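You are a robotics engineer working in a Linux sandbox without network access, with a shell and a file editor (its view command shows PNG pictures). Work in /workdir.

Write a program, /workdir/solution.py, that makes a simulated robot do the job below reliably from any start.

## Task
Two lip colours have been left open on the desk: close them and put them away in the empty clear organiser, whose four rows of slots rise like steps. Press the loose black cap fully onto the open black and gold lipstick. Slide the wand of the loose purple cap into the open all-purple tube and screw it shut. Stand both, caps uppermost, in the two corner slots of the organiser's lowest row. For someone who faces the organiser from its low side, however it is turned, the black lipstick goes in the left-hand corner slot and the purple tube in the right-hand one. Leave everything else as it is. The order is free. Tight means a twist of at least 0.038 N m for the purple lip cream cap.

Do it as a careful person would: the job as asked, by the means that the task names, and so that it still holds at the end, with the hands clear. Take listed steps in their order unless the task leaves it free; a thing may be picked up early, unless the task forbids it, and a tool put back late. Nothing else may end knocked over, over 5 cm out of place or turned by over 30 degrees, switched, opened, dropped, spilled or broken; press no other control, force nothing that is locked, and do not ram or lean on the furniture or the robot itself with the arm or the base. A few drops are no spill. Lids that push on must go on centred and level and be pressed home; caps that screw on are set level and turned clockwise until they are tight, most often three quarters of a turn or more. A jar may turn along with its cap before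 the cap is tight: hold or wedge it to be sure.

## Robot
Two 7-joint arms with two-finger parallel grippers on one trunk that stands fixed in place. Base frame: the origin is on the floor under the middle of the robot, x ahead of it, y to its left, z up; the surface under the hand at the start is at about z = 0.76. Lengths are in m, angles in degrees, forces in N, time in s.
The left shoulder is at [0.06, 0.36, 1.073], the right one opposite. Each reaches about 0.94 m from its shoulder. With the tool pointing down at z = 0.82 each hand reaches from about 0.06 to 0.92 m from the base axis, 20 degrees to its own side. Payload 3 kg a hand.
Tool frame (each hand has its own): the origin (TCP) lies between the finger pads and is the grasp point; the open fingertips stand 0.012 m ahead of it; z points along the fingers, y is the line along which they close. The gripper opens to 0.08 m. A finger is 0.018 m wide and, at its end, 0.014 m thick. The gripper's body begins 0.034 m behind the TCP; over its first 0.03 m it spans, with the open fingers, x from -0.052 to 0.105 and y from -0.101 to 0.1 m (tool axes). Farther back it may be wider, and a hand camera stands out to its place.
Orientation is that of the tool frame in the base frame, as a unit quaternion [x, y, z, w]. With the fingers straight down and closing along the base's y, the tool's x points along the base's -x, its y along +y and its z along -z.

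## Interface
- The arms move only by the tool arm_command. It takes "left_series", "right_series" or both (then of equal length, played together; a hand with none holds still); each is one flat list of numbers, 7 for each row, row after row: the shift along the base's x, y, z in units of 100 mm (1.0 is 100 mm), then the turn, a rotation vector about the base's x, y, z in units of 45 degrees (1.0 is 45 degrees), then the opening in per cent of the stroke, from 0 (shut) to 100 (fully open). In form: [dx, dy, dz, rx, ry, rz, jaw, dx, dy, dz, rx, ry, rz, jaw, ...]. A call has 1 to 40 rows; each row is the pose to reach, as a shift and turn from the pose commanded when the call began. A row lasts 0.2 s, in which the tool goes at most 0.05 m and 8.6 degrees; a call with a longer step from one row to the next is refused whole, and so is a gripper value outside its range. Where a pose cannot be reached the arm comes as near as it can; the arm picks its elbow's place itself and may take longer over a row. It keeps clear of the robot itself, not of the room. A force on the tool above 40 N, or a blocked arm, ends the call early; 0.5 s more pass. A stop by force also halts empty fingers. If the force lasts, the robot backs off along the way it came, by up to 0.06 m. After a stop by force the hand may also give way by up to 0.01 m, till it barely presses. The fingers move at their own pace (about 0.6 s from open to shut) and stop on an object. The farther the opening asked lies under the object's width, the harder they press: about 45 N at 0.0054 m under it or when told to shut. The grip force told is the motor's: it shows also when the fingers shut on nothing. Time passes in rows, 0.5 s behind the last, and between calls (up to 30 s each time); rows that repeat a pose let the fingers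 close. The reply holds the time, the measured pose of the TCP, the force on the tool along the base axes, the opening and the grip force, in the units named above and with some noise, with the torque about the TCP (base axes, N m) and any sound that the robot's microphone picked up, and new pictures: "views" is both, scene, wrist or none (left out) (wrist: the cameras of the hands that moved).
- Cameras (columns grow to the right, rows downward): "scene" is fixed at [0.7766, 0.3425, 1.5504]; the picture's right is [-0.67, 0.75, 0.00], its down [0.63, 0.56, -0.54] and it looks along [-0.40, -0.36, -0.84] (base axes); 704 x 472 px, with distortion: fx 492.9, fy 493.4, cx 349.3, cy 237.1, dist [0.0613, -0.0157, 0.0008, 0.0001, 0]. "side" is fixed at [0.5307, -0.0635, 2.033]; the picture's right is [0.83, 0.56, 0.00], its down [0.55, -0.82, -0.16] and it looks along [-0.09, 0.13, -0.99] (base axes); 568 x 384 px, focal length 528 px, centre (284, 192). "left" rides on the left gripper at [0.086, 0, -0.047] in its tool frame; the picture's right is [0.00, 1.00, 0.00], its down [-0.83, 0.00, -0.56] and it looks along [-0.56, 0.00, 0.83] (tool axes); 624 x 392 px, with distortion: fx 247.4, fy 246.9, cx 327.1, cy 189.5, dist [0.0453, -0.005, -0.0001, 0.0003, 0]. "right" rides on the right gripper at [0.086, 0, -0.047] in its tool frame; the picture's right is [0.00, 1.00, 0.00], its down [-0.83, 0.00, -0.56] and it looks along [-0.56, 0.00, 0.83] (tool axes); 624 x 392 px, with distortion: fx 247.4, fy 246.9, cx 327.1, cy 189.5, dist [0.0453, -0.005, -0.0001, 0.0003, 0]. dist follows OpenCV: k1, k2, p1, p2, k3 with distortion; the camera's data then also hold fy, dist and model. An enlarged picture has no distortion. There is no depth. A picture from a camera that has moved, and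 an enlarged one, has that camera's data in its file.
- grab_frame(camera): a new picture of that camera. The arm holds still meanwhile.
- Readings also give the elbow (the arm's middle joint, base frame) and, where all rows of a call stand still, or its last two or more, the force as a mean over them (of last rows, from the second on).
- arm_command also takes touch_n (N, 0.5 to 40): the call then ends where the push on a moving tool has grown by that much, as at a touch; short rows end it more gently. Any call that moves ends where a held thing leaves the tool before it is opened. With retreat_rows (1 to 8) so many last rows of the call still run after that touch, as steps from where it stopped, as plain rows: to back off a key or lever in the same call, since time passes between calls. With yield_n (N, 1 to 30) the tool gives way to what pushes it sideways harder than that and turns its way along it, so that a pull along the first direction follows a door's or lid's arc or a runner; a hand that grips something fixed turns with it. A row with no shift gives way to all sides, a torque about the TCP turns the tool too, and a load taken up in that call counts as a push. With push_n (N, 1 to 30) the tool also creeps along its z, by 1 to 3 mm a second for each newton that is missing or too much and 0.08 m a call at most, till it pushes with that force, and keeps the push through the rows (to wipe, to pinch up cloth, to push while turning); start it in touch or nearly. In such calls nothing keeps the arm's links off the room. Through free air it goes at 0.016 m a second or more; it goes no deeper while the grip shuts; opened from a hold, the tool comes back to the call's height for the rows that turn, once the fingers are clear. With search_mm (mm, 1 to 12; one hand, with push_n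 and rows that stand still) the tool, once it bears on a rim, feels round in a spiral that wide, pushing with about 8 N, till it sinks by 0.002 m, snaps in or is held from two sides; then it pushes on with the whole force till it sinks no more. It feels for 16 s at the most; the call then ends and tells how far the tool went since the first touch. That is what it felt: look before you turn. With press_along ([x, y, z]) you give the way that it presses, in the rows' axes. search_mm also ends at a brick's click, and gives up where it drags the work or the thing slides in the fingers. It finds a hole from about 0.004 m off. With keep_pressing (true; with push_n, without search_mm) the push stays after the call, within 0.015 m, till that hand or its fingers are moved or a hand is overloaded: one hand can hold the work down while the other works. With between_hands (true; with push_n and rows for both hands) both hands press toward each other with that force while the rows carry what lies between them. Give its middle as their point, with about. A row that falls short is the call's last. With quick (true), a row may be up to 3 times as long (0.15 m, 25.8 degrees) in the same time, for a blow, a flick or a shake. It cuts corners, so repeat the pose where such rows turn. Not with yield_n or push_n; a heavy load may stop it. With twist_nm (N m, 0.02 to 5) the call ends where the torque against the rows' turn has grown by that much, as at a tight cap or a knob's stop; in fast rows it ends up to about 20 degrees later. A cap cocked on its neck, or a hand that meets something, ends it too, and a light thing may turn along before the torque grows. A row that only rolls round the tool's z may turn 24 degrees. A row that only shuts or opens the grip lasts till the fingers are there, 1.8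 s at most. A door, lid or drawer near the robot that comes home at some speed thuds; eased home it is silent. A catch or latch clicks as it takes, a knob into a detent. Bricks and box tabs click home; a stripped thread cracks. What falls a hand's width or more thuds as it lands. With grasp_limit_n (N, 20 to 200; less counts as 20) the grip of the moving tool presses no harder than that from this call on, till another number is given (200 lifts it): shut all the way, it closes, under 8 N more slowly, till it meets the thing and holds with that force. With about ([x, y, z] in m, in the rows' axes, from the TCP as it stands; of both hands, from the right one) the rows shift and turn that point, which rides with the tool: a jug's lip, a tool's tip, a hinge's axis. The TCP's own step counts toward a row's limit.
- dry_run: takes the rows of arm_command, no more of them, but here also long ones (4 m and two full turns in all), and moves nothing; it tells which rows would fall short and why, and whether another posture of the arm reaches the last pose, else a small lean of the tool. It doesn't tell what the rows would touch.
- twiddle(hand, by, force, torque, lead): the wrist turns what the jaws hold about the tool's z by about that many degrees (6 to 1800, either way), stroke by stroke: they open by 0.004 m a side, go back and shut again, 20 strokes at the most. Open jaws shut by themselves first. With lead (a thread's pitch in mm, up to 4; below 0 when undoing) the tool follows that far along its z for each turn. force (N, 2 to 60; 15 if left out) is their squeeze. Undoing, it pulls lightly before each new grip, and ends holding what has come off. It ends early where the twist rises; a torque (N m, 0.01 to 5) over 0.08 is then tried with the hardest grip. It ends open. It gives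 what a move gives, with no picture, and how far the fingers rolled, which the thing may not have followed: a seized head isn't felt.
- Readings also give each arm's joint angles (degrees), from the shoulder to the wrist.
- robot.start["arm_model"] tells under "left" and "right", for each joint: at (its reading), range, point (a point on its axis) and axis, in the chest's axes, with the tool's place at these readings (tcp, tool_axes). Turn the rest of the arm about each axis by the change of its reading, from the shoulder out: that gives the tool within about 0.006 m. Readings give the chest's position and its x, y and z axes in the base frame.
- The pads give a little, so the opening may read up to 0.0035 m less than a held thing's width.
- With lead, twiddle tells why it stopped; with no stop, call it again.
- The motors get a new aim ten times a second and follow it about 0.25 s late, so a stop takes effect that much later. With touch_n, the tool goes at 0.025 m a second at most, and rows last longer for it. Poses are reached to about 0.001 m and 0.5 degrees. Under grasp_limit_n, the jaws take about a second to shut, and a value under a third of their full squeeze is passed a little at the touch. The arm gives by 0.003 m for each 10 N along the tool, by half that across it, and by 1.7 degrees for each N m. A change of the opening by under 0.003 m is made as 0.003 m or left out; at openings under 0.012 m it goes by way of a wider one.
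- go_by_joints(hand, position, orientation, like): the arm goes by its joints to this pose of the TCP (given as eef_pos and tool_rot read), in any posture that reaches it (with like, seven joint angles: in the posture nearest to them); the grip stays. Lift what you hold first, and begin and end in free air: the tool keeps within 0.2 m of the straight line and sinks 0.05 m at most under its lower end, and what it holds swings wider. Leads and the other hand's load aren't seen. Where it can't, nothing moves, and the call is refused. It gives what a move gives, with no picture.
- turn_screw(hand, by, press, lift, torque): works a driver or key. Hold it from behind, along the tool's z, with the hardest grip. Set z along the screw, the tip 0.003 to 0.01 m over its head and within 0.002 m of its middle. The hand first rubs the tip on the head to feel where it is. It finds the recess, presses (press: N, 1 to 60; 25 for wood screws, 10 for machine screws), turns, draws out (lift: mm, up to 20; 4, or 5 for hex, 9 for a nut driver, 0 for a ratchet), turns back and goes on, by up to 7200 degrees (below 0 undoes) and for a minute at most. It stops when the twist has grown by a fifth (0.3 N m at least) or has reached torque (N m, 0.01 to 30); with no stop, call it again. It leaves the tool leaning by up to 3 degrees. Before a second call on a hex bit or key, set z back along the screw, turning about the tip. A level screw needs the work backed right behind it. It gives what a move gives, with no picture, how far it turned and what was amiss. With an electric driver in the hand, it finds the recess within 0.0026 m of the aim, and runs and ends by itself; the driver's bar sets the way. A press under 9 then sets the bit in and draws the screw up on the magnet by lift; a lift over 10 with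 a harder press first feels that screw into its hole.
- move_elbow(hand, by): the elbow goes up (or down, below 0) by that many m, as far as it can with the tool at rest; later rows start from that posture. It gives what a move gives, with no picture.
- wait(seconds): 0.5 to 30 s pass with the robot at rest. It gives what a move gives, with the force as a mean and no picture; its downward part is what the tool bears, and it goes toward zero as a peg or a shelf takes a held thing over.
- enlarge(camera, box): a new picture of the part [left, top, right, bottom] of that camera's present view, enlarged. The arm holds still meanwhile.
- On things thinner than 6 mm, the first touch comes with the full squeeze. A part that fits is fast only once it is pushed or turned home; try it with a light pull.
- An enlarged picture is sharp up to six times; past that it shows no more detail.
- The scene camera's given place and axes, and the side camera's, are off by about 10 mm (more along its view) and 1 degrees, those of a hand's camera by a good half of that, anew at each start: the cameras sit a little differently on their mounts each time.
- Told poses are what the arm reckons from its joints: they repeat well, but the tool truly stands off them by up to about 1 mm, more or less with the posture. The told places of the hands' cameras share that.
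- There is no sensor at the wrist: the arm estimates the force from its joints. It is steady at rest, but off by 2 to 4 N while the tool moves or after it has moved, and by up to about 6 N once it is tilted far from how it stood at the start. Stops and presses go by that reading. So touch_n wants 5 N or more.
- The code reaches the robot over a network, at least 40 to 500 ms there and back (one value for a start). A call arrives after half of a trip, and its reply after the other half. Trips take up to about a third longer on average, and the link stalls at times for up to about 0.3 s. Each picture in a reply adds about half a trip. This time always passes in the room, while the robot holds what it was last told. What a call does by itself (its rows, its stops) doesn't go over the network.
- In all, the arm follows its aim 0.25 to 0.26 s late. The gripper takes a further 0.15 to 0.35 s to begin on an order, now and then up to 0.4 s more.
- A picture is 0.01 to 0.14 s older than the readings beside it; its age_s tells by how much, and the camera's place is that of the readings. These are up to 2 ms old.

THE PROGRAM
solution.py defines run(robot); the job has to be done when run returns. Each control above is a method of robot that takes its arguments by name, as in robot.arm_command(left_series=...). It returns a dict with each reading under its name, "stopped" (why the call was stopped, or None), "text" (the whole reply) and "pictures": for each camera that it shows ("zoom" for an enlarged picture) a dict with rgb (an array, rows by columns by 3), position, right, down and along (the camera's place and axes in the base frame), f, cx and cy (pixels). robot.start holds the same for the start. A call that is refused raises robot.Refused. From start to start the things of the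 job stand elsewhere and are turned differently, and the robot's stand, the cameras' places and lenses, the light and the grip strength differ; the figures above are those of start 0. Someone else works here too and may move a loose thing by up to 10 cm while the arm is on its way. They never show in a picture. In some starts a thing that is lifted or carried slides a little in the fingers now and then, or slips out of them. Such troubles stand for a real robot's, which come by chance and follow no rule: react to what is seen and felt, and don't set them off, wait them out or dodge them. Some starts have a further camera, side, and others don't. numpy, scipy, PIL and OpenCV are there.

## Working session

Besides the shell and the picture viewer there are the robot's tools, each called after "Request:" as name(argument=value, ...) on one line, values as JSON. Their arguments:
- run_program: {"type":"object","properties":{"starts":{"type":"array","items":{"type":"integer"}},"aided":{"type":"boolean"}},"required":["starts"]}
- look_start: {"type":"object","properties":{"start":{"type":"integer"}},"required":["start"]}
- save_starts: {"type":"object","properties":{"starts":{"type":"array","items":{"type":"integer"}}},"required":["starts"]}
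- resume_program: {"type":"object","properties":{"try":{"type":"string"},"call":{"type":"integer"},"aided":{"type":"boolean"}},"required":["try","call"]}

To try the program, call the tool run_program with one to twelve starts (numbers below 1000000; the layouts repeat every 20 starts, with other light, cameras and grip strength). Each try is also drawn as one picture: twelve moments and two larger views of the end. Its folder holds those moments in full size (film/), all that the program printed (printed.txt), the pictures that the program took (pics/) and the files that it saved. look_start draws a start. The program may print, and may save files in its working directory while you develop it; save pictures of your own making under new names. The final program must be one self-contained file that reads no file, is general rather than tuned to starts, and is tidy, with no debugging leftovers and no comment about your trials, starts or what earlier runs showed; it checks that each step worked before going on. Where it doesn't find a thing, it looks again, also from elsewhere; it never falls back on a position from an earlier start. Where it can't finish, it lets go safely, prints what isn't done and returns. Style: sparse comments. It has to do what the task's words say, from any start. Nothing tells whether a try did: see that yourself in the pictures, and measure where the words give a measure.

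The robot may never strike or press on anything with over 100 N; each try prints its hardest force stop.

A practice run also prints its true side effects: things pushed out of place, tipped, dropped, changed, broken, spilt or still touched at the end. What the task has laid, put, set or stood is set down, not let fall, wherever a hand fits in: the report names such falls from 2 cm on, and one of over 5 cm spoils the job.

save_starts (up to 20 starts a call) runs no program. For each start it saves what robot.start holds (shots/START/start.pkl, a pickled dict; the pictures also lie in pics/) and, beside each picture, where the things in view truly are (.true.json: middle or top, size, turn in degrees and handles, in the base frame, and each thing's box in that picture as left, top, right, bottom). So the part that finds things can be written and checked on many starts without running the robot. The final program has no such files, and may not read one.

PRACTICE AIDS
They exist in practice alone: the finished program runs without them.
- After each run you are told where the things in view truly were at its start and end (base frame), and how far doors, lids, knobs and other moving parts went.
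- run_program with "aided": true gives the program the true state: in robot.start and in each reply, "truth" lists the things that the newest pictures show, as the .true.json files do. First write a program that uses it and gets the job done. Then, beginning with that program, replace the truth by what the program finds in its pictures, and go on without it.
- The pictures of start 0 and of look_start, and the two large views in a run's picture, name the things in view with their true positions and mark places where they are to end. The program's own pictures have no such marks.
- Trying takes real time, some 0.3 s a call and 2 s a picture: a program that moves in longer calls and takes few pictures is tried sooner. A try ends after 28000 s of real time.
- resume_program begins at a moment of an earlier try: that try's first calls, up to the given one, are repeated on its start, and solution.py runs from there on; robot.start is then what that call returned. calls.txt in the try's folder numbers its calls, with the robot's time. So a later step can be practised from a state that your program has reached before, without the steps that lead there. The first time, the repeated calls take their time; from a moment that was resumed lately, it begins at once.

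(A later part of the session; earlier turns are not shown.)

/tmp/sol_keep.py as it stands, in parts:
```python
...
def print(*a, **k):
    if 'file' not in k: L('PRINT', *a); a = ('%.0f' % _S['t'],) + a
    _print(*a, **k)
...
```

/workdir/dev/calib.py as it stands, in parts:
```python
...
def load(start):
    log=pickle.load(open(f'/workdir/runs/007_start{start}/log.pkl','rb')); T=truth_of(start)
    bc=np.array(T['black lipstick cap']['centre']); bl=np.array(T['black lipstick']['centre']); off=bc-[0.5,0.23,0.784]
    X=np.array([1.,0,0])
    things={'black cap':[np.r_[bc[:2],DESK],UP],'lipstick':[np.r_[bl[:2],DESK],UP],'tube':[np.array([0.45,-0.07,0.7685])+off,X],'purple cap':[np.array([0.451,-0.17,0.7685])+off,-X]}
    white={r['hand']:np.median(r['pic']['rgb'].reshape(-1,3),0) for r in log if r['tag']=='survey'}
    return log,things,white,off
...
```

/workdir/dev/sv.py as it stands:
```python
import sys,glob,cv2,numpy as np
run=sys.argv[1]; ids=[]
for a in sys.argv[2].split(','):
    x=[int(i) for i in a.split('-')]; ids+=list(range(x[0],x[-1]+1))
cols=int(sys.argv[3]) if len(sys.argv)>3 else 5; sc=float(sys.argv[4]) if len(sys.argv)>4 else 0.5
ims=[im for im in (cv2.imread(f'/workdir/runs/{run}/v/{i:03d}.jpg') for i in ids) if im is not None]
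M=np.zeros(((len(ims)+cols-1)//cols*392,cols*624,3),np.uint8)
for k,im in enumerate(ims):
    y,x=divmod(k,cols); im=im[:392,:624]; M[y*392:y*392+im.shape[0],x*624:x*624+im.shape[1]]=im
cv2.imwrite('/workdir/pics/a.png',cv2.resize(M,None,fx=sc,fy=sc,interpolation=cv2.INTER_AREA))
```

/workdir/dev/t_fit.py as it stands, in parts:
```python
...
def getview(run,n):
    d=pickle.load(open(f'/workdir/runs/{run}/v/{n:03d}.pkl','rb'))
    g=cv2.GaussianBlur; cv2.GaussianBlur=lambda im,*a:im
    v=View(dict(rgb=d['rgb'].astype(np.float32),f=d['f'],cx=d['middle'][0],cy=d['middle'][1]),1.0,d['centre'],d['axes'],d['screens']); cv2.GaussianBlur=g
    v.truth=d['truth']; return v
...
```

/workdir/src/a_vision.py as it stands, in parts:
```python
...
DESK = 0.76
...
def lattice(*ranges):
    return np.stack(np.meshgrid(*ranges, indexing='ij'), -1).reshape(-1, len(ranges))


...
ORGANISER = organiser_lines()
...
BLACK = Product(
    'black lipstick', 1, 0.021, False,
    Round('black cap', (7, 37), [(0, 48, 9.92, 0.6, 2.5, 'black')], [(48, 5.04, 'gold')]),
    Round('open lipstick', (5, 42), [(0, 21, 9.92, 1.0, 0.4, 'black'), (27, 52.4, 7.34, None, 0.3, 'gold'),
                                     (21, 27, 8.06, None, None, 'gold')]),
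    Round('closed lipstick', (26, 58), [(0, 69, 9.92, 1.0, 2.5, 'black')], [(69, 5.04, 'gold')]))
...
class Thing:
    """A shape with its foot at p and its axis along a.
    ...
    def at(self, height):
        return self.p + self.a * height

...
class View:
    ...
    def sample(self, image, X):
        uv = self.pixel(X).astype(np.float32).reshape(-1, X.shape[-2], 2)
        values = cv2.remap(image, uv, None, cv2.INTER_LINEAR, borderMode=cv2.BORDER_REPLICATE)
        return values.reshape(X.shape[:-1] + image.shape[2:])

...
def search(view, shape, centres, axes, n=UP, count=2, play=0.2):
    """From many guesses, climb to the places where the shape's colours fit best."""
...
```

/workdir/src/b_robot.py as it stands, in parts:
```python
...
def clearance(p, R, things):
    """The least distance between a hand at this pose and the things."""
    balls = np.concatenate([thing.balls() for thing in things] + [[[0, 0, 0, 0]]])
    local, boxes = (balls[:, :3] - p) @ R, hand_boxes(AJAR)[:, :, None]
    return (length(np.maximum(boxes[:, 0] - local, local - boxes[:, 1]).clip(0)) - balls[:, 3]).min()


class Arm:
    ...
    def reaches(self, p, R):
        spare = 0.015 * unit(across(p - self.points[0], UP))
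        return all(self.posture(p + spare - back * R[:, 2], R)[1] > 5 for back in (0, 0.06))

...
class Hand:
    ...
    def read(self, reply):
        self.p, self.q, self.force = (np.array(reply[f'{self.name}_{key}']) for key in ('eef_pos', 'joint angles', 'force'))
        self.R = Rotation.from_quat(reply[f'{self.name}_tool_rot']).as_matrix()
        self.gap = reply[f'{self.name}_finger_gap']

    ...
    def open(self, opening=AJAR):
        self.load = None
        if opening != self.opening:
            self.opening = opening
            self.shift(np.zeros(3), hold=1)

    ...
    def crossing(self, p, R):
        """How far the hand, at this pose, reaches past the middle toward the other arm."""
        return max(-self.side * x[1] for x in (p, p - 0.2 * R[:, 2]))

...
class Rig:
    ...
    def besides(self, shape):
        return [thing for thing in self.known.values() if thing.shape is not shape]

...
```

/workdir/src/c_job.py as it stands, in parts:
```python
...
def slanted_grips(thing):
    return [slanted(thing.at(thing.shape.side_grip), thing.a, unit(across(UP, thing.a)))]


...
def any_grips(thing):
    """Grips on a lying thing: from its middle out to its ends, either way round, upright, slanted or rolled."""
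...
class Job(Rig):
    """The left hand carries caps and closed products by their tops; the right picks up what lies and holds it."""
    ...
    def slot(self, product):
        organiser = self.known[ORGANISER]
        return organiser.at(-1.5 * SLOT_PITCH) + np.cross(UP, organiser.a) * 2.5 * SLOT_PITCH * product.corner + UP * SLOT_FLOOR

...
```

View /workdir/pics/a.png

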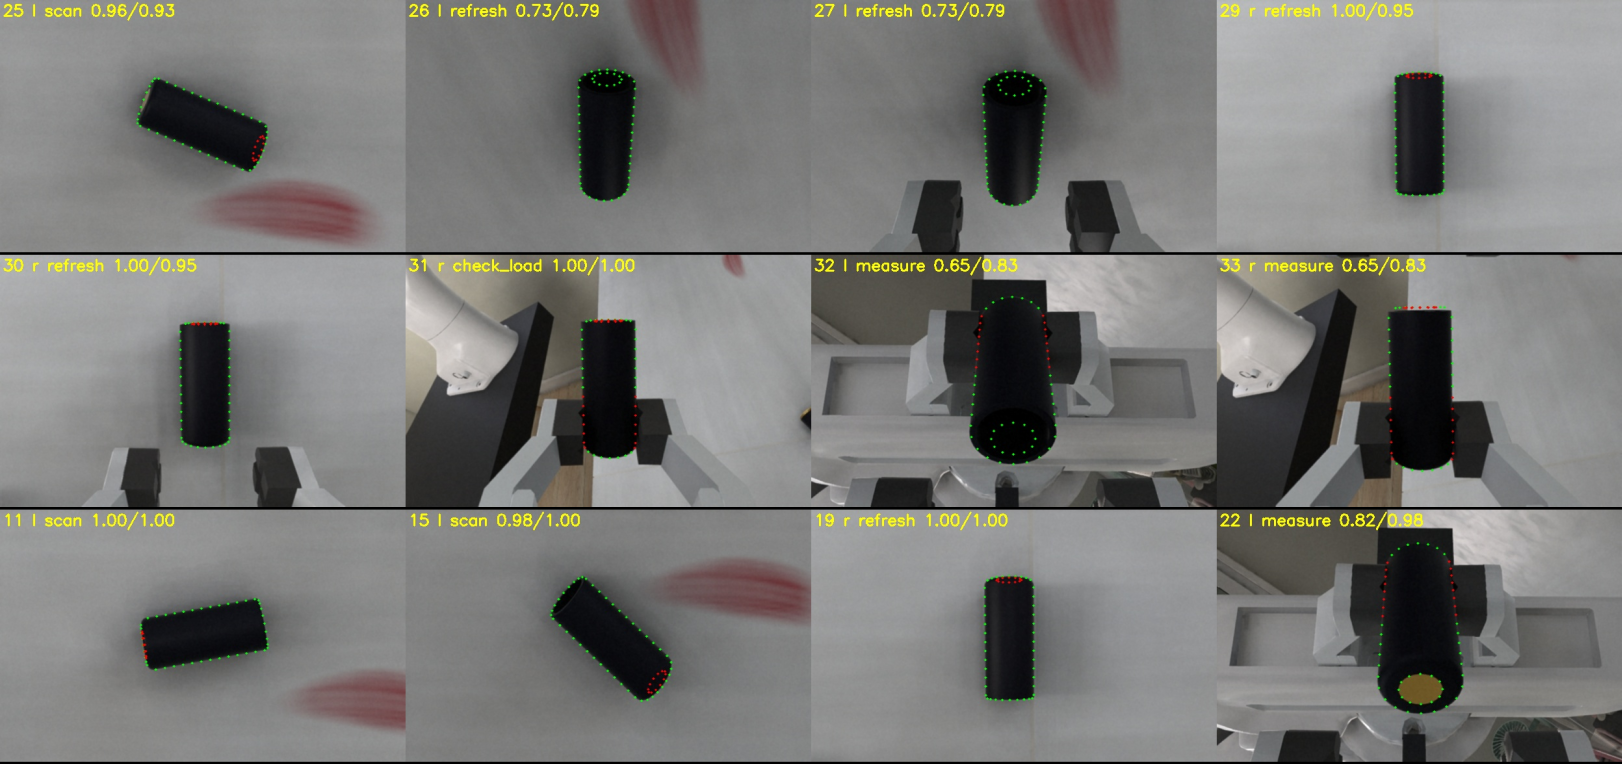

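```bash
cd /workdir; grep -v "   \. " runs/026_start10/dev.log | cut -c1-220 | grep -v "look " | head -90; cat dev/t_room.py; cat dev/t_fit.py
```

```text
   2.8 c3   truth black lipstick ([0.559, 0.142, 0.773], 27.0, 0)
   2.8 c3   truth front row first slot ([0.603, 0.092, 0.763], -90.0, None)
   2.8 c3   truth purple lip cream ([0.437, -0.07, 0.768], -90.0, 90)
   2.8 c3   truth front row sixth slot ([0.602, -0.033, 0.763], -90.0, None)
   2.8 c3   truth black lipstick cap ([0.45, 0.23, 0.784], -90.0, 0)
   8.1 c10   best black cap p[448.3 230.  760. ] a[0.004, 0.0, 1.0] q0.73/0.91 others 0.66 0.07 0.06 0.13
   8.1 c11   best open lipstick p[445.3 233.8 760.1] a[0.011, 0.002, 1.0] q0.32/0.27 others 0.09 0.04 0.06 0.03
   8.1 c12   best open lipstick p[557.2 142.1 759.9] a[0.009, -0.003, 1.0] q0.64/0.76 others 0.48 0.01 0.00 0.10 0.04 0.03
   8.1 c13   best open lipstick p[650.5 258.8 769.9] a[-0.999, -0.046, 0.004] q0.42/0.30 others 0.01 0.01 0.13 0.03 0.06
  15.4 c16   truth purple lip cream cap ([0.407, -0.17, 0.768], -90.0, 90)
  20.7 c23   best purple cap p[ 398.7 -170.6  768.3] a[-1.0, 0.003, -0.0] q0.97/0.75 others 0.73 0.19 0.02
  20.7 c24   best open tube p[399.  -70.5 768. ] a[1.0, -0.001, -0.0] q0.77/0.73 others 0.04 0.02 0.00 0.56 0.17 0.09
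  20.7 c24 >> locate_organiser
  28.1 c30   best organiser p[639.4  29.3 759.7] a[1.0, -0.002, -0.0] q1.00/0.99 others 0.84 0.99 0.15 0.31
  28.1 c31   best organiser p[639.3  29.2 759.5] a[1.0, -0.002, -0.0] q1.00/0.99 others 0.99 0.13 0.34 0.08
  28.1 c31 >> locate black lipstick
  42.5 c38 PRINT INJECT knock open lipstick
  42.5 c38 PRINT black lipstick: injected
  42.5 c38 >> recover
  46.0 c40 >> locate_organiser
  46.0 c40 >> locate black lipstick
  50.5 c44   truth black lipstick ([0.555, 0.106, 0.771], -9.0, 95)
  50.5 c45   best black cap p[448.5 229.7 760. ] a[0.003, 0.0, 1.0] q0.71/0.91 others 0.65 0.08 0.07 0.04
  50.5 c45 >> grasp left black cap 
  56.4 c49   best black cap p[449.6 229.9 760.1] a[0.005, 0.001, 1.0] q0.93/0.96 others 0.90 0.88 0.01
  58.2 c51   best black cap p[449.8 229.8 760. ] a[0.013, 0.001, 1.0] q0.96/0.98 others 0.94 0.94
  63.0 c54   keep left black cap p[ 0.1 -0.  36.9] a[0.001, 0.0, -1.0] q1.00/0.00
  63.0 c54 >> join black lipstick
  66.8 c58   truth black lipstick cap ([0.557, 0.142, 0.861], -89.0, 1)
  66.8 c58   best open lipstick p[564.5 128.7 759.9] a[0.01, 0.003, 1.0] q0.00/0.15 others 0.00 0.00 0.00
  66.8 c58 PRINT black lipstick: the open lipstick is not where it was
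  66.8 c58 >> recover
  68.8 c59 >> locate_organiser
  68.8 c59 >> locate black lipstick
  76.2 c64   truth black lipstick cap ([0.48, 0.33, 0.937], -89.0, 1)
  76.2 c65   best open lipstick p[556.1 118.  769.9] a[-0.096, -0.995, -0.003] q0.84/0.89 others 0.08 0.00 0.75 0.24 0.03
  76.2 c65   best open lipstick p[556.  116.8 770. ] a[-0.107, -0.988, 0.115] q0.86/0.76 others 0.62 0.65 0.00 0.32 0.40
  76.2 c65 >> present open lipstick
  76.2 c65 >> grasp right open lipstick 
  76.2 c65 >> grasp left open lipstick 
  76.2 c65 >> grasp right open lipstick 
  76.2 c65 PRINT black lipstick: neither hand gets at the open lipstick
  76.2 c65 >> recover
  76.2 c65 >> locate_organiser
  76.2 c65 >> locate black lipstick
  76.2 c67   best open lipstick p[556.1 117.8 769.9] a[-0.097, -0.995, 0.002] q0.82/0.89 others 0.08 0.01 0.73 0.25 0.07
  76.2 c67   best open lipstick p[556.1 118.2 770.3] a[-0.091, -0.995, -0.051] q0.85/0.95 others 0.81 0.80 0.71 0.43
  76.2 c67 >> present open lipstick
  76.2 c67 >> grasp right open lipstick 
  76.2 c67 >> grasp left open lipstick 
  76.2 c67 >> grasp right open lipstick 
  76.2 c67 PRINT black lipstick: neither hand gets at the open lipstick
  76.2 c67 >> recover
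  76.2 c67 >> locate_organiser
  76.2 c67 >> locate black lipstick
  76.2 c69   best open lipstick p[556.1 117.8 769.9] a[-0.097, -0.995, 0.002] q0.81/0.88 others 0.07 0.00 0.71 0.25 0.05
  76.2 c69   best open lipstick p[555.6 115.7 772.6] a[-0.094, -0.995, -0.029] q0.84/0.94 others 0.77 0.79 0.40 0.29
  76.2 c69 >> present open lipstick
  76.2 c69 >> grasp right open lipstick 
  76.2 c69 >> grasp left open lipstick 
  76.2 c69 >> grasp right open lipstick 
  76.2 c69 PRINT black lipstick: neither hand gets at the open lipstick
  76.2 c69 >> recover
  76.2 c69 >> locate_organiser
  76.2 c69 >> locate black lipstick
  76.2 c71   best open lipstick p[556.1 117.9 769.9] a[-0.096, -0.995, -0.002] q0.83/0.85 others 0.07 0.01 0.70 0.25 0.05
  76.2 c71   best open lipstick p[555.8 116.7 771.6] a[-0.092, -0.995, -0.037] q0.83/0.95 others 0.62 0.79 0.79 0.41
  76.2 c71 >> present open lipstick
  76.2 c71 >> grasp right open lipstick 
  76.2 c71 >> grasp left open lipstick 
  76.2 c71 >> grasp right open lipstick 
  76.2 c71 PRINT black lipstick: neither hand gets at the open lipstick
  76.2 c71 >> recover
  76.2 c71 >> lay_down left
  89.3 c76   truth black lipstick cap ([0.545, 0.02, 1.008], -89.0, 24)
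 116.0 c105 << feed True
 119.3 c107 >> locate_organiser
 119.3 c107 >> locate purple lip cream
 119.3 c107 >> present purple cap
 119.3 c107 >> grasp right purple cap 
 127.7 c113   truth black lipstick cap ([0.451, 0.04, 0.784], -90.0, 0)
 127.7 c113   best purple cap p[ 399.  -170.5  768.3] a[-1.0, 0.004, -0.0] q1.00/0.91 others 0.90 0.91
 129.5 c115   best purple cap p[ 399.2 -170.5  768.2] a[-1.0, 0.003, -0.001] q1.00/0.86 others 0.85 0.86
 134.3 c118   keep right purple cap p[-6.8 -0.   4.8] a[0.866, 0.0, 0.499] q1.00/0.00
 142.5 c124   truth purple lip cream cap ([0.487, -0.006, 0.934], -178.0, 50)
 142.5 c124   best purple cap p[486.1   0.6 933.6] a[0.405, 0.617, 0.674] q0.51/0.83 others 0.31 0.42 0.08
 142.5 c124   keep right purple cap p[-12.   -0.    8.1] a[0.894, 0.0, 0.448] q1.00/0.00
 142.5 c124 >> take_over
 148.4 c129   best purple cap p[486.8  -2.  935.5] a[0.396, 0.632, 0.666] q0.22/0.62 others 0.10 0.10 0.09 0.09 0.09 0.10 0.14 0.11 0.11 0.14
 148.4 c129 PRINT purple lip cream: the purple cap was not seen where it should be
exec(open('/workdir/dev/t_fit.py').read().split("if __name__")[0])
rng=np.random.default_rng(0)
org=Thing(ORGANISER,[0.69,0.03,DESK],[1,0,0])
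def clear(p,R,balls,gap):
    local, boxes = (balls[:, :3] - p) @ R, hand_boxes(gap)[:, :, None]
    return (length(np.maximum(boxes[:, 0] - local, local - boxes[:, 1]).clip(0)) - balls[:, 3]).min()
def grips(thing,rolls,gap):
    middle=thing.shape.middle; out=[]
    for roll in rolls:
        o=turn(thing.a,roll)@unit(across(UP,thing.a))
        for share in (0,.5,-.5,1,-1):
            pt=thing.at(middle+share*(middle-0.006))
            for sign in (1,-1):
                for p,R in ((pt+0.0055*o,frame(-o,sign*thing.a)),slanted(pt,sign*thing.a,o)):
                    low=p[2]+(hand_boxes(gap)*R[2]).min(1).sum(1).min()
                    lift=max(DESK+0.0012-low,0)
                    out.append((p+lift*o,R))
    return out
for shape in (BLACK.cap,PURPLE.body,PURPLE.cap):
  T=[]
  while len(T)<150:
    a=headings(1)[rng.integers(360)]; c=np.array([0.64-rng.uniform(0,0.1),rng.uniform(-0.04,0.1),DESK+shape.radius]); t=Thing(shape,c-a*shape.middle,a)
    b=t.balls(); g=0.639-(b[:,0]+b[:,3]).max()
    if 0<g<0.05: T.append(t)
  for name,gap,rad,need,rolls in (('now',0.036,0.004,0.003,[0]),('thin',0.036,0.0015,0.0015,[0]),('narrow',2*shape.radius+0.008,0.0015,0.0015,[0]),('roll',2*shape.radius+0.008,0.0015,0.0015,[0,-12,12])):
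    balls=org.balls(); balls[:,3]=rad
    print(shape.name,name,np.mean([any(clear(p,R,balls,gap)>need for p,R in grips(t,rolls,gap)) for t in T]).round(2))
import sys,pickle,time,copy
exec(open('/workdir/src/a_vision.py').read()+open('/workdir/src/b_robot.py').read()+open('/workdir/src/c_job.py').read())
np.set_printoptions(precision=2,suppress=True,linewidth=160)
def getview(run,n):
    d=pickle.load(open(f'/workdir/runs/{run}/v/{n:03d}.pkl','rb'))
    g=cv2.GaussianBlur; cv2.GaussianBlur=lambda im,*a:im
    v=View(dict(rgb=d['rgb'].astype(np.float32),f=d['f'],cx=d['middle'][0],cy=d['middle'][1]),1.0,d['centre'],d['axes'],d['screens']); cv2.GaussianBlur=g
    v.truth=d['truth']; return v
def show(views,things,name='a'):
    ims=[]
    for v in views:
        im=np.clip(v.rgb[...,::-1]*140,0,255).astype(np.uint8).copy()
        for t in things:
            X,N,ok=visible(v,t,things)
            for uv,o in zip(v.pixel(X),ok): cv2.circle(im,tuple(np.clip(uv*16,-1e6,1e6).astype(int).tolist()),14,(0,255,0) if o else (0,0,255),-1,cv2.LINE_AA,4)
        ims.append(im)
    cv2.imwrite(f'/workdir/pics/{name}.png',np.hstack(ims))
if __name__=='__main__':
    V=[getview('013_start1',n) for n in (41,42)]
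    Rl,Rr=V[0].screens[0][1],V[0].screens[1][1]
    rng=np.random.default_rng(1); res=[]; t0=time.time()
    for k in range(40):
        cap=Thing(PURPLE.cap,np.array([529.4,73.1,1006.6])/1000,[0.341,0.689,0.64],Rl[:,1],0.4); tube=Thing(PURPLE.body,np.array([482.1,-16.2,926])/1000,[0.381,0.672,0.634],Rr[:,1],0.4); tube.give=0.0015
        for t in (cap,tube): t.nudge(np.r_[across(rng.normal(0,0.0012,3),t.n),t.n*rng.normal(0,0.02)])
        vs=[copy.copy(v) for v in V]; vs[1].doubt=vs[1].doubt*25
        fit(vs,[cap,tube],0.003)
        res.append(np.r_[across(cap.at(-0.047)-tube.at(0.0734),tube.a)@Rl[:,:2]*1000,np.degrees(np.cross(cap.a,tube.a)@Rl[:,:2]),cap.quality,tube.quality])
    res=np.array(res); best=res[(res[:,4]+res[:,5]).argmax()]; print('best',best,(time.time()-t0)/40)
    bad=np.abs(res[:,:2]-best[:2]).max(1)>0.3; print('bad',bad.sum(),'sd good',res[~bad].std(0)); print(res[bad][:8])
```

```bash
cd /workdir; cat > dev/t_g2.py <<'E'
exec(open('/workdir/dev/t_fit.py').read().split("if __name__")[0])
st=pickle.load(open('/workdir/shots/10/start.pkl','rb'))
class R_: start=st
job=Job(R_())
job.known[ORGANISER]=Thing(ORGANISER,[0.6393,0.0292,DESK],[1,0,0])
t=Thing(BLACK.body,[0.5561,0.118,0.7699],[-0.096,-0.995,0])
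job.known[BLACK.body]=t
for h in job.hands:
  for p,R in slanted_grips(t)+any_grips(t):
    print(h.name,(p*1000).round(),R[:,2].round(2),'clear %.1f'%(clearance(p,R,job.besides(BLACK.body))*1000),'cross %.2f'%h.crossing(p,R), h.arm.reaches(p,R))
E
python3 dev/t_g2.py | head -45; grep -n "look" runs/026_start10/dev.log | sed -n 20,34p
```

```text
left [556. 113. 778.] [-0.05 -0.5  -0.87] clear 0.0 cross -0.11 True
left [555. 108. 775.] [-0. -0. -1.] clear -2.0 cross -0.11 True
left [555. 108. 775.] [-0. -0. -1.] clear -2.0 cross -0.11 True
left [555. 105. 775.] [-0. -0. -1.] clear -2.0 cross -0.11 True
left [555. 105. 775.] [-0. -0. -1.] clear -2.0 cross -0.11 True
left [555. 110. 775.] [-0. -0. -1.] clear -2.0 cross -0.11 True
left [555. 110. 775.] [-0. -0. -1.] clear -2.0 cross -0.11 True
left [555. 103. 775.] [-0. -0. -1.] clear -2.0 cross -0.10 True
left [555. 103. 775.] [-0. -0. -1.] clear -2.0 cross -0.10 True
left [556. 112. 775.] [-0. -0. -1.] clear -2.0 cross -0.11 True
left [556. 112. 775.] [-0. -0. -1.] clear -2.0 cross -0.11 True
left [555. 108. 778.] [-0.05 -0.5  -0.87] clear -2.0 cross -0.11 True
left [555. 108. 778.] [ 0.05  0.5  -0.87] clear -2.0 cross -0.01 True
left [555. 105. 778.] [-0.05 -0.5  -0.87] clear -2.0 cross -0.11 True
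left [555. 105. 778.] [ 0.05  0.5  -0.87] clear -2.0 cross -0.01 True
left [555. 110. 778.] [-0.05 -0.5  -0.87] clear -1.0 cross -0.11 True
left [555. 110. 778.] [ 0.05  0.5  -0.87] clear -2.0 cross -0.01 True
left [555. 103. 778.] [-0.05 -0.5  -0.87] clear -2.0 cross -0.10 True
left [555. 103. 778.] [ 0.05  0.5  -0.87] clear -2.0 cross -0.00 True
left [556. 112. 778.] [-0.05 -0.5  -0.87] clear -0.4 cross -0.11 True
left [556. 112. 778.] [ 0.05  0.5  -0.87] clear -2.0 cross -0.01 True
left [557. 107. 779.] [-0.16  0.02 -0.99] clear -2.0 cross -0.10 True
left [554. 108. 779.] [ 0.16 -0.02 -0.99] clear -2.0 cross -0.11 True
left [557. 107. 779.] [-0.16  0.02 -0.99] clear -2.0 cross -0.10 True
left [554. 108. 779.] [ 0.16 -0.02 -0.99] clear -2.0 cross -0.11 True
left [556. 105. 779.] [-0.16  0.02 -0.99] clear -2.0 cross -0.10 True
left [553. 105. 779.] [ 0.16 -0.02 -0.99] clear -2.0 cross -0.11 True
left [556. 105. 779.] [-0.16  0.02 -0.99] clear -2.0 cross -0.10 True
left [553. 105. 779.] [ 0.16 -0.02 -0.99] clear -2.0 cross -0.11 True
left [557. 110. 779.] [-0.16  0.02 -0.99] clear -2.0 cross -0.11 True
left [554. 110. 779.] [ 0.16 -0.02 -0.99] clear -2.0 cross -0.11 True
left [557. 110. 779.] [-0.16  0.02 -0.99] clear -2.0 cross -0.11 True
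left [554. 110. 779.] [ 0.16 -0.02 -0.99] clear -2.0 cross -0.11 True
left [556. 103. 779.] [-0.16  0.02 -0.99] clear -2.0 cross -0.10 True
left [553. 103. 779.] [ 0.16 -0.02 -0.99] clear -2.0 cross -0.10 True
left [556. 103. 779.] [-0.16  0.02 -0.99] clear -2.0 cross -0.10 True
left [553. 103. 779.] [ 0.16 -0.02 -0.99] clear -2.0 cross -0.10 True
left [557. 112. 779.] [-0.16  0.02 -0.99] clear -2.0 cross -0.11 True
left [554. 112. 779.] [ 0.16 -0.02 -0.99] clear -1.5 cross -0.11 True
left [557. 112. 779.] [-0.16  0.02 -0.99] clear -2.0 cross -0.11 True
left [554. 112. 779.] [ 0.16 -0.02 -0.99] clear -1.5 cross -0.11 True
right [556. 113. 778.] [-0.05 -0.5  -0.87] clear 0.0 cross 0.21 False
right [555. 108. 775.] [-0. -0. -1.] clear -2.0 cross 0.11 True
right [555. 108. 775.] [-0. -0. -1.] clear -2.0 cross 0.11 True
right [555. 105. 775.] [-0. -0. -1.] clear -2.0 cross 0.11 True
61:  50.5 c45 look 12 l scan
67:  56.4 c49 look 13 l refresh
70:  58.2 c51 look 14 l refresh
81:  66.8 c58 look 15 l refresh
88:  71.5 c60    . 6 l [480.7 330.  950.2] g 0.0196 Fl [-1.5, -1.5, -0.8] Fr [0.8, -1.0, 0.5] j7 4.0 move<travel<park<make_way<lookouts
89:  73.3 c61    . 2 l [479.3 330.1 950. ] g 0.0196 Fl [-2.0, -0.8, -0.5] Fr [0.6, -1.1, 0.6] j7 3.6 move<travel<park<make_way<lookouts
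90:  75.2 c62    . 5 r [ 519.9 -199.6 1019.9] g 0.0801 Fl [-1.0, -1.6, 0.0] Fr [-0.7, -0.7, 0.3] j7 13.7 move<travel<lookouts<locate
91:  76.2 c63    . 2 r [ 519.5 -200.5 1019.8] g 0.0801 Fl [-1.0, -1.6, -0.1] Fr [1.3, 1.2, 1.0] j7 13.3 move<travel<lookouts<locate
93:  76.2 c64 look 16 r lookouts
94:  76.2 c65 look 17 r scan
105:  76.2 c66 look 18 r lookouts
106:  76.2 c67 look 19 r scan
117:  76.2 c68 look 20 r lookouts
118:  76.2 c69 look 21 r scan
129:  76.2 c70 look 22 r lookouts
```

```bash
cd /workdir; cat > dev/drops.py <<'E'
import glob,re,ast,numpy as np
N={'black cap':'black lipstick cap','purple cap':'purple lip cream cap','open tube':'purple lip cream','closed tube':'purple lip cream','open lipstick':'black lipstick','closed lipstick':'black lipstick'}
for f in sorted(glob.glob('/workdir/runs/*/dev.log')):
    want=None; slot=None; last={}
    for l in open(f):
        m=re.search(r'truth (.*?) (\(.*\))',l)
        if m:
            d=ast.literal_eval(m[2])
            if m[1]=='front row first slot': slot=d[0]
            if want==m[1] and d[0][2]<0.82 and slot:
                print(f.split('/')[3],want,d,'dist to front %.0f'%((slot[0]-0.0125-d[0][0])*1000),'dy %.0f'%((d[0][1]-slot[1]+0.0625)*1000),'from',pos); want=None
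        m=re.search(r'\. \S+ ([lr]) (\[.*?\])',l)
        if m: last[m[1]]=m[2]
        m=re.search(r'the (\w+ \w+) slipped out of the (.)',l)
        if m: want=N[m[1]]; pos=last[m[2]]
E
python3 dev/drops.py
```

```text
018_start6 black lipstick cap ([0.416, 0.174, 0.77], -63.0, 90) dist to front 175 dy 144 from [354.6 118.9 890.7]
021_start6 purple lip cream cap ([0.488, 0.284, 0.769], -86.0, 90) dist to front 103 dy 254 from [480.9 330.  949.1]
021_start6 purple lip cream ([0.379, 0.028, 0.769], -154.0, 90) dist to front 212 dy -2 from [ 442.1 -110.   934.3]
022_start18 purple lip cream ([0.54, -0.07, 0.769], -56.0, 90) dist to front 101 dy -50 from [ 471.9 -119.7  922.3]
023_start0 black lipstick cap ([0.503, 0.229, 0.77], -59.0, 90) dist to front 138 dy 200 from [604.  287.6 886.8]
023_start0 black lipstick ([0.615, 0.234, 0.773], 72.0, 0) dist to front 26 dy 205 from [626.7 189.6 906.3]
023_start2 black lipstick cap ([0.623, 0.181, 0.77], -5.0, 90) dist to front 68 dy 100 from [614.7 145.3 887.5]
023_start2 purple lip cream cap ([0.692, -0.205, 0.769], -147.0, 90) dist to front -1 dy -286 from [495.  -51.9 932.5]
023_start2 purple lip cream ([0.448, 0.088, 0.769], 157.0, 90) dist to front 242 dy 8 from [493.2  -5.3 944.6]
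023_start3 purple lip cream cap ([0.465, -0.074, 0.769], -170.0, 90) dist to front 225 dy -103 from [492.8  -5.5 943.9]
023_start3 purple lip cream cap ([0.478, -0.076, 0.769], -170.0, 90) dist to front 213 dy -105 from [461.6 -52.4 879.2]
023_start3 purple lip cream cap ([0.468, 0.045, 0.769], -91.0, 90) dist to front 222 dy 16 from [460.8  43.3 921.6]
023_start3 purple lip cream ([0.464, -0.052, 0.769], 44.0, 90) dist to front 226 dy -81 from [449.8 -62.5 918.3]
023_start4 purple lip cream ([0.704, -0.032, 0.8], 51.0, 0) dist to front -13 dy -62 from [701.4 -33.  943.2]
023_start5 black lipstick cap ([0.535, 0.276, 0.77], -97.0, 90) dist to front 106 dy 197 from [499.4 280.  886.2]
023_start5 black lipstick cap ([0.536, 0.276, 0.77], -97.0, 90) dist to front 105 dy 197 from [534.2 277.4 904.6]
023_start5 black lipstick cap ([0.625, -0.108, 0.77], 145.0, 90) dist to front 16 dy -188 from [491.9   5.3 940.2]
023_start5 purple lip cream ([0.452, 0.011, 0.769], -58.0, 90) dist to front 189 dy -68 from [437.2 -59.1 921.6]
023_start7 black lipstick ([0.493, 0.062, 0.773], 17.0, 0) dist to front 198 dy 32 from [494.   62.4 906.7]
023_start7 black lipstick ([0.492, 0.061, 0.773], 17.0, 0) dist to front 198 dy 30 from [491.8  62.7 908.3]
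024_start1 black lipstick ([0.511, 0.009, 0.77], 130.0, 90) dist to front 80 dy 29 from [536.9  29.5 889.4]
024_start1 purple lip cream ([0.525, 0.119, 0.769], -24.0, 90) dist to front 66 dy 138 from [536.9 141.  889.1]
024_start1 purple lip cream ([0.492, -0.038, 0.769], -137.0, 90) dist to front 99 dy -18 from [486.8 -29.8 934.7]
024_start1 purple lip cream ([0.485, 0.041, 0.769], 90.0, 90) dist to front 106 dy 61 from [470.9  21.2 788.9]
024_start13 black lipstick ([0.509, 0.136, 0.77], -148.0, 90) dist to front 82 dy 106 from [504.9 140.1 889.8]
024_start13 purple lip cream ([0.494, 0.095, 0.769], -18.0, 90) dist to front 97 dy 66 from [482.7  68.8 890. ]
024_start16 black lipstick ([0.468, 0.112, 0.77], -48.0, 90) dist to front 173 dy 82 from [490.3 138.4 889.6]
024_start16 purple lip cream ([0.477, 0.009, 0.769], -32.0, 90) dist to front 164 dy -21 from [491.6  32.7 890.2]
024_start8 black lipstick ([0.485, 0.149, 0.77], 28.0, 90) dist to front 206 dy 120 from [495.8 131.3 890.1]
026_start1 black lipstick cap ([0.464, 0.17, 0.77], 175.0, 90) dist to front 126 dy 190 from [475.8 136.9 902.3]
026_start1 black lipstick ([0.378, 0.011, 0.771], -13.0, 95) dist to front 213 dy 30 from [367.9 -21.1 900.5]
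026_start14 black lipstick cap ([0.598, 0.233, 0.77], 138.0, 90) dist to front 93 dy 204 from [551.  121.2 939.9]
026_start14 black lipstick cap ([0.545, 0.25, 0.77], 157.0, 90) dist to front 145 dy 220 from [525.1  49.5 958. ]
026_start14 purple lip cream ([0.546, -0.08, 0.769], -125.0, 90) dist to front 144 dy -109 from [548.9 -76.6 926.5]
```

```bash
cd /workdir; awk '$1>=129 && $1<=185' runs/026_start10/dev.log | cut -c1-230 | head -60; python3 dev/sv.py 026_start10 26-33 4 0.65
```

```text
 129.5 c114    . 4 r [ 410.3 -170.9  800.9] g 0.0318 Fl [-1.3, 0.3, 0.0] Fr [0.6, 1.0, 0.7] j7 13.8 move<grasp<_fgrasp<present
 129.5 c115 look 26 r refresh
 129.5 c115   best purple cap p[ 399.2 -170.5  768.2] a[-1.0, 0.003, -0.001] q1.00/0.86 others 0.85 0.86
 130.8 c116    . 2 r [ 408.9 -170.6  797.9] g 0.0318 Fl [-1.3, 0.3, 0.0] Fr [0.6, -0.2, 0.6] j7 14.4 move<settle<grasp<_fgrasp
 132.9 c117    . 7 r [ 395.9 -170.1  776. ] g 0.0318 Fl [-0.3, -1.4, 0.1] Fr [1.8, -0.3, 1.2] j7 13.3 move<creep<grasp<_fgrasp
 134.3 c118    . 2 r [ 395.7 -170.1  775.8] g 0.0157 Fl [-0.2, -1.5, 0.0] Fr [2.4, -0.1, 0.5] j7 13.2 grip<grasp<_fgrasp<present
 134.3 c118   keep right purple cap p[-6.8 -0.   4.8] a[0.866, 0.0, 0.499] q1.00/0.00
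 135.2 c119    . 1 l [480.6 354.5 949.8] g 0.0325 Fl [0.5, -1.5, -0.7] Fr [2.1, -0.3, 1.0] j7 1.5 move<travel<park<make_way<present
 136.3 c120    . 2 l [479.7 354.  950.2] g 0.0325 Fl [0.3, -1.1, 0.5] Fr [2.1, -0.4, 1.0] j7 1.2 move<travel<park<make_way<present
 137.7 c121    . 4 r [ 395.5 -170.2  915. ] g 0.0157 Fl [-0.2, -2.2, -1.3] Fr [-0.5, 0.0, 0.5] j7 16.5 move<travel<present
 141.4 c122    . 15 r [492.8  -6.3 943.5] g 0.0157 Fl [-0.3, -1.3, -1.5] Fr [-0.3, 0.8, -2.4] j7 63.0 move<travel<present
 142.5 c123    . 2 r [493.7  -4.9 944.6] g 0.0157 Fl [-0.4, -1.2, -1.5] Fr [-0.1, 0.6, -2.3] j7 62.7 move<travel<present
 142.5 c124   truth purple lip cream cap ([0.487, -0.006, 0.934], -178.0, 50)
 142.5 c124 look 27 r check_load
 142.5 c124   best purple cap p[486.1   0.6 933.6] a[0.405, 0.617, 0.674] q0.51/0.83 others 0.31 0.42 0.08
 142.5 c124   keep right purple cap p[-12.   -0.    8.1] a[0.894, 0.0, 0.448] q1.00/0.00
 142.5 c124 >> take_over
 145.7 c125    . 11 l [ 534.4   75.  1015.3] g 0.0325 Fl [-5.1, -1.1, -1.9] Fr [-0.7, 0.5, -1.9] j7 -81.2 move<travel<embrace<take_over
 146.7 c126    . 2 l [ 535.7   75.4 1015.2] g 0.0325 Fl [-4.6, -1.5, -2.3] Fr [-0.8, 0.9, -2.4] j7 -81.1 move<travel<embrace<take_over
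 148.4 c127    . 5 l [514.5  45.1 981.1] g 0.0325 Fl [-3.8, 0.7, -1.0] Fr [-0.7, 0.3, -2.7] j7 -82.4 move<embrace<take_over
 148.4 c128 look 28 l measure
 148.4 c129 look 29 r measure
 148.4 c129   best purple cap p[486.8  -2.  935.5] a[0.396, 0.632, 0.666] q0.22/0.62 others 0.10 0.10 0.09 0.09 0.09 0.10 0.14 0.11 0.11 0.14
 148.4 c129 PRINT purple lip cream: the purple cap was not seen where it should be
 148.4 c129 >> recover
 150.7 c130    . 5 l [ 539.1   81.4 1021.8] g 0.0325 Fl [-3.8, -0.1, 0.1] Fr [-0.3, -0.1, -2.0] j7 -80.8 back_off<recover
 150.7 c130 >> locate_organiser
 150.7 c130 >> locate purple lip cream
 150.7 c130 >> present purple cap
 150.7 c131 look 30 r check_load
 150.7 c131   best purple cap p[486.4   0.2 933.9] a[0.393, 0.646, 0.655] q0.51/0.83 others 0.43 0.09 0.35
 150.7 c131   keep right purple cap p[-11.6  -0.    7.6] a[0.877, 0.0, 0.48] q1.00/0.00
 150.7 c131 >> take_over
 151.9 c132    . 1 l [ 533.8   78.6 1013. ] g 0.0325 Fl [-4.9, -0.2, -1.7] Fr [-0.4, 0.0, -2.1] j7 -82.6 move<travel<embrace<take_over
 153.0 c133    . 2 l [ 533.8   78.7 1013.1] g 0.0325 Fl [-4.7, -0.1, -1.1] Fr [-0.4, 0.0, -1.9] j7 -83.1 move<travel<embrace<take_over
 154.6 c134    . 5 l [514.  46. 981.] g 0.0325 Fl [-4.9, 1.5, -1.6] Fr [0.7, -0.1, -2.6] j7 -84.3 move<embrace<take_over
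 154.6 c135 look 31 l measure
 154.6 c136 look 32 r measure
 154.6 c136   best purple cap p[489.   -1.2 939. ] a[0.387, 0.652, 0.652] q0.71/0.93 others 0.14 0.13 0.12 0.17 0.28 0.12 0.20 0.36 0.12 0.66
 156.6 c137    . 3 l [511.1  35.4 975.2] g 0.0325 Fl [-4.0, 1.2, -2.3] Fr [1.4, 2.8, -2.8] j7 -83.9 move<settle<embrace<take_over
 158.6 c138    . 7 l [500.5  18.6 959.2] g 0.0325 Fl [-4.8, 1.8, -3.6] Fr [0.5, 2.3, -2.7] j7 -84.8 move<creep<embrace<take_over
 159.7 c139    . 2 l [501.2  19.  959.3] g 0.0325 Fl [-2.9, 0.1, -1.5] Fr [0.4, 2.1, -2.7] j7 -84.6 move<settle<embrace<take_over
 161.1 c140    . 2 l [501.1  19.  959.4] g 0.0161 Fl [-3.4, -0.2, -1.6] Fr [0.2, 2.3, -3.0] j7 -84.6 grip<take_over
 161.1 c140   keep left purple cap p[ 0.1 -0.  31.1] a[-0.0, 0.0, -1.0] q1.00/0.00
 162.5 c141    . 2 r [493.7  -5.  944.5] g 0.0318 Fl [-3.2, -0.2, -1.6] Fr [0.3, 2.2, -2.8] j7 62.7 open<take_over
 164.2 c142    . 5 r [500.5 -54.2 952.5] g 0.0318 Fl [-3.2, -0.1, -1.6] Fr [-0.1, 1.3, -1.1] j7 63.3 back_off<take_over
 165.4 c143    . 3 l [512.7  38.2 978.8] g 0.0161 Fl [-6.1, 0.4, -1.1] Fr [-0.1, 1.0, -1.3] j7 -83.8 back_off<take_over
 165.4 c143 >> present open tube
 165.4 c143 >> grasp right open tube 
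 168.5 c144    . 11 l [479.3 330.4 950. ] g 0.0161 Fl [-1.2, -2.1, -0.7] Fr [1.1, 1.3, -2.0] j7 3.9 move<travel<park<make_way<grasp
 169.5 c145    . 2 l [480.2 330.2 949.9] g 0.0161 Fl [-1.4, -1.2, 0.0] Fr [1.3, 1.0, -1.6] j7 3.9 move<travel<park<make_way<grasp
 173.8 c146    . 12 r [383.7 -70.7 913.7] g 0.0318 Fl [-1.9, -1.8, 0.7] Fr [-2.3, -0.7, 0.1] j7 91.9 move<travel<grasp<_fgrasp
 175.5 c147    . 5 r [383.9 -70.6 841.7] g 0.0318 Fl [-2.4, -0.3, 0.2] Fr [-1.8, -2.1, -0.2] j7 94.6 move<travel<grasp<_fgrasp
 175.5 c148   truth purple lip cream cap ([0.481, 0.33, 0.912], -92.0, 1)
 175.5 c148 look 33 r refresh
 175.5 c148   best open tube p[399.7 -70.4 768.3] a[1.0, -0.004, -0.003] q0.78/0.85 others 0.66 0.66
 177.2 c149    . 4 r [408.1 -69.7 799.9] g 0.0318 Fl [-2.3, 0.7, 1.2] Fr [-1.0, -2.1, 0.1] j7 95.5 move<grasp<_fgrasp<present
 177.2 c150 look 34 r refresh
 177.2 c150   best open tube p[400.  -70.1 768.5] a[1.0, -0.003, -0.003] q0.77/0.91 others 0.71 0.69
 178.6 c151    . 2 r [409.3 -70.6 798.9] g 0.0318 Fl [-2.1, 0.2, 0.8] Fr [-1.4, -1.3, 0.9] j7 95.2 move<settle<grasp<_fgrasp
```

View /workdir/pics/a.png

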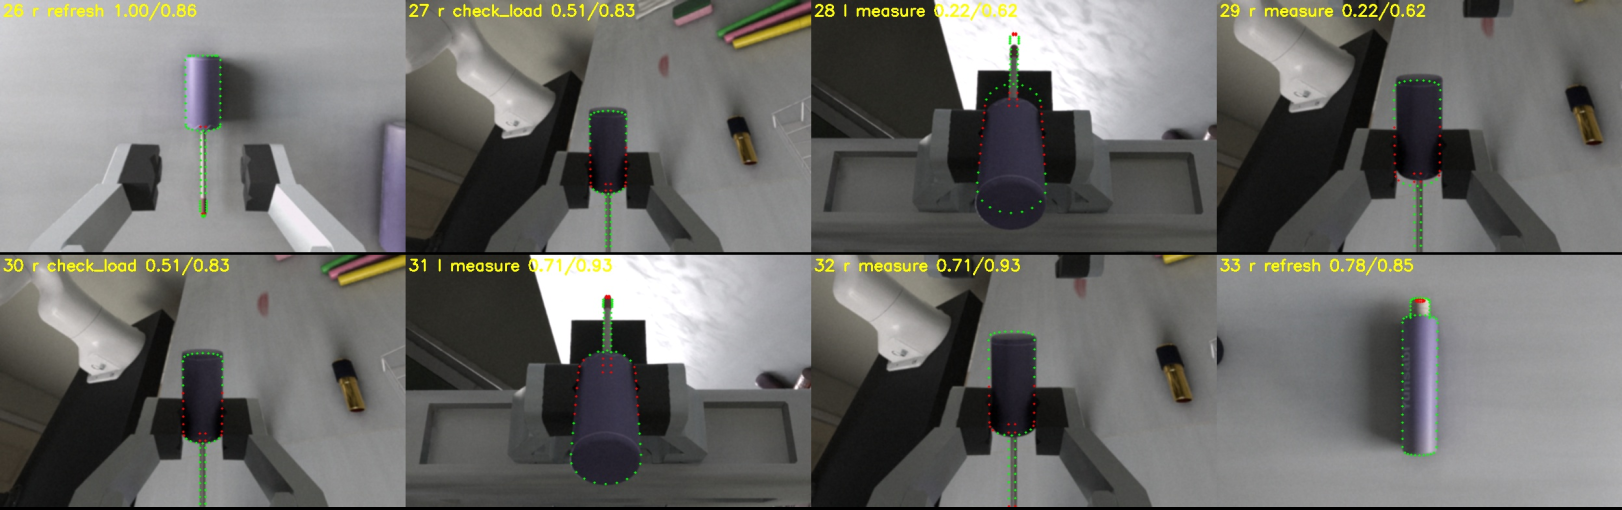

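```bash
cd /workdir; cat > dev/t_gold.py <<'E'
exec(open('/workdir/dev/t_fit.py').read().split("if __name__")[0])
import glob,ast
for f in sorted(glob.glob('/workdir/runs/02[1-6]*/dev.log')):
    run=f.split('/')[3]; n=None; out=[]
    for l in open(f):
        m=re.search(r'look (\d+) l check_load',l)
        if m: n=int(m[1]); continue
        m=re.search(r'best (black cap|closed lipstick) p\[(.*?)\] a(\[.*?\])',l)
        if m and n is not None:
            sh=BLACK.cap if m[1]=='black cap' else BLACK.whole
            t=Thing(sh,np.array(m[2].split(),float)/1000,ast.literal_eval(m[3])); v=getview(run,n)
            X=t.at(sh.top)+lattice(*[[-0.002,0,0.002]]*3)
            out.append('%.2f'%v.sample(v.maps['gold'],X).mean())
        if 'best' in l: n=None
    print(run,*out)
E
python3 dev/t_gold.py
```

```text
021_start11 0.72 0.73
021_start6 0.78 0.78
022_start12 0.78 0.78
022_start13 0.78 0.79
022_start14 0.78 0.78
022_start15 0.69 0.69
022_start16 0.68 0.70
022_start17 0.84 0.81
022_start18 0.75 0.80
022_start19 0.78 0.77
023_start0 0.84 0.86
023_start2
023_start3 0.81 0.79 0.79 0.82
023_start4 0.78 0.78
023_start5 0.78 0.78
023_start7 0.81 0.81
024_start1 0.79 0.79
024_start13 0.78 0.78
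024_start16 0.66 0.66
024_start8 0.76 0.75
025_start10
025_start12 0.85 0.79 0.78
025_start14 0.85 0.85 0.71 0.78
025_start9 0.85 0.79 0.80 0.80
026_start1 0.91 0.92 0.93
026_start10
026_start14 0.00 0.00 0.00 0.00 0.00 0.00 0.00 0.00
026_start9 0.79 0.78 0.81
```

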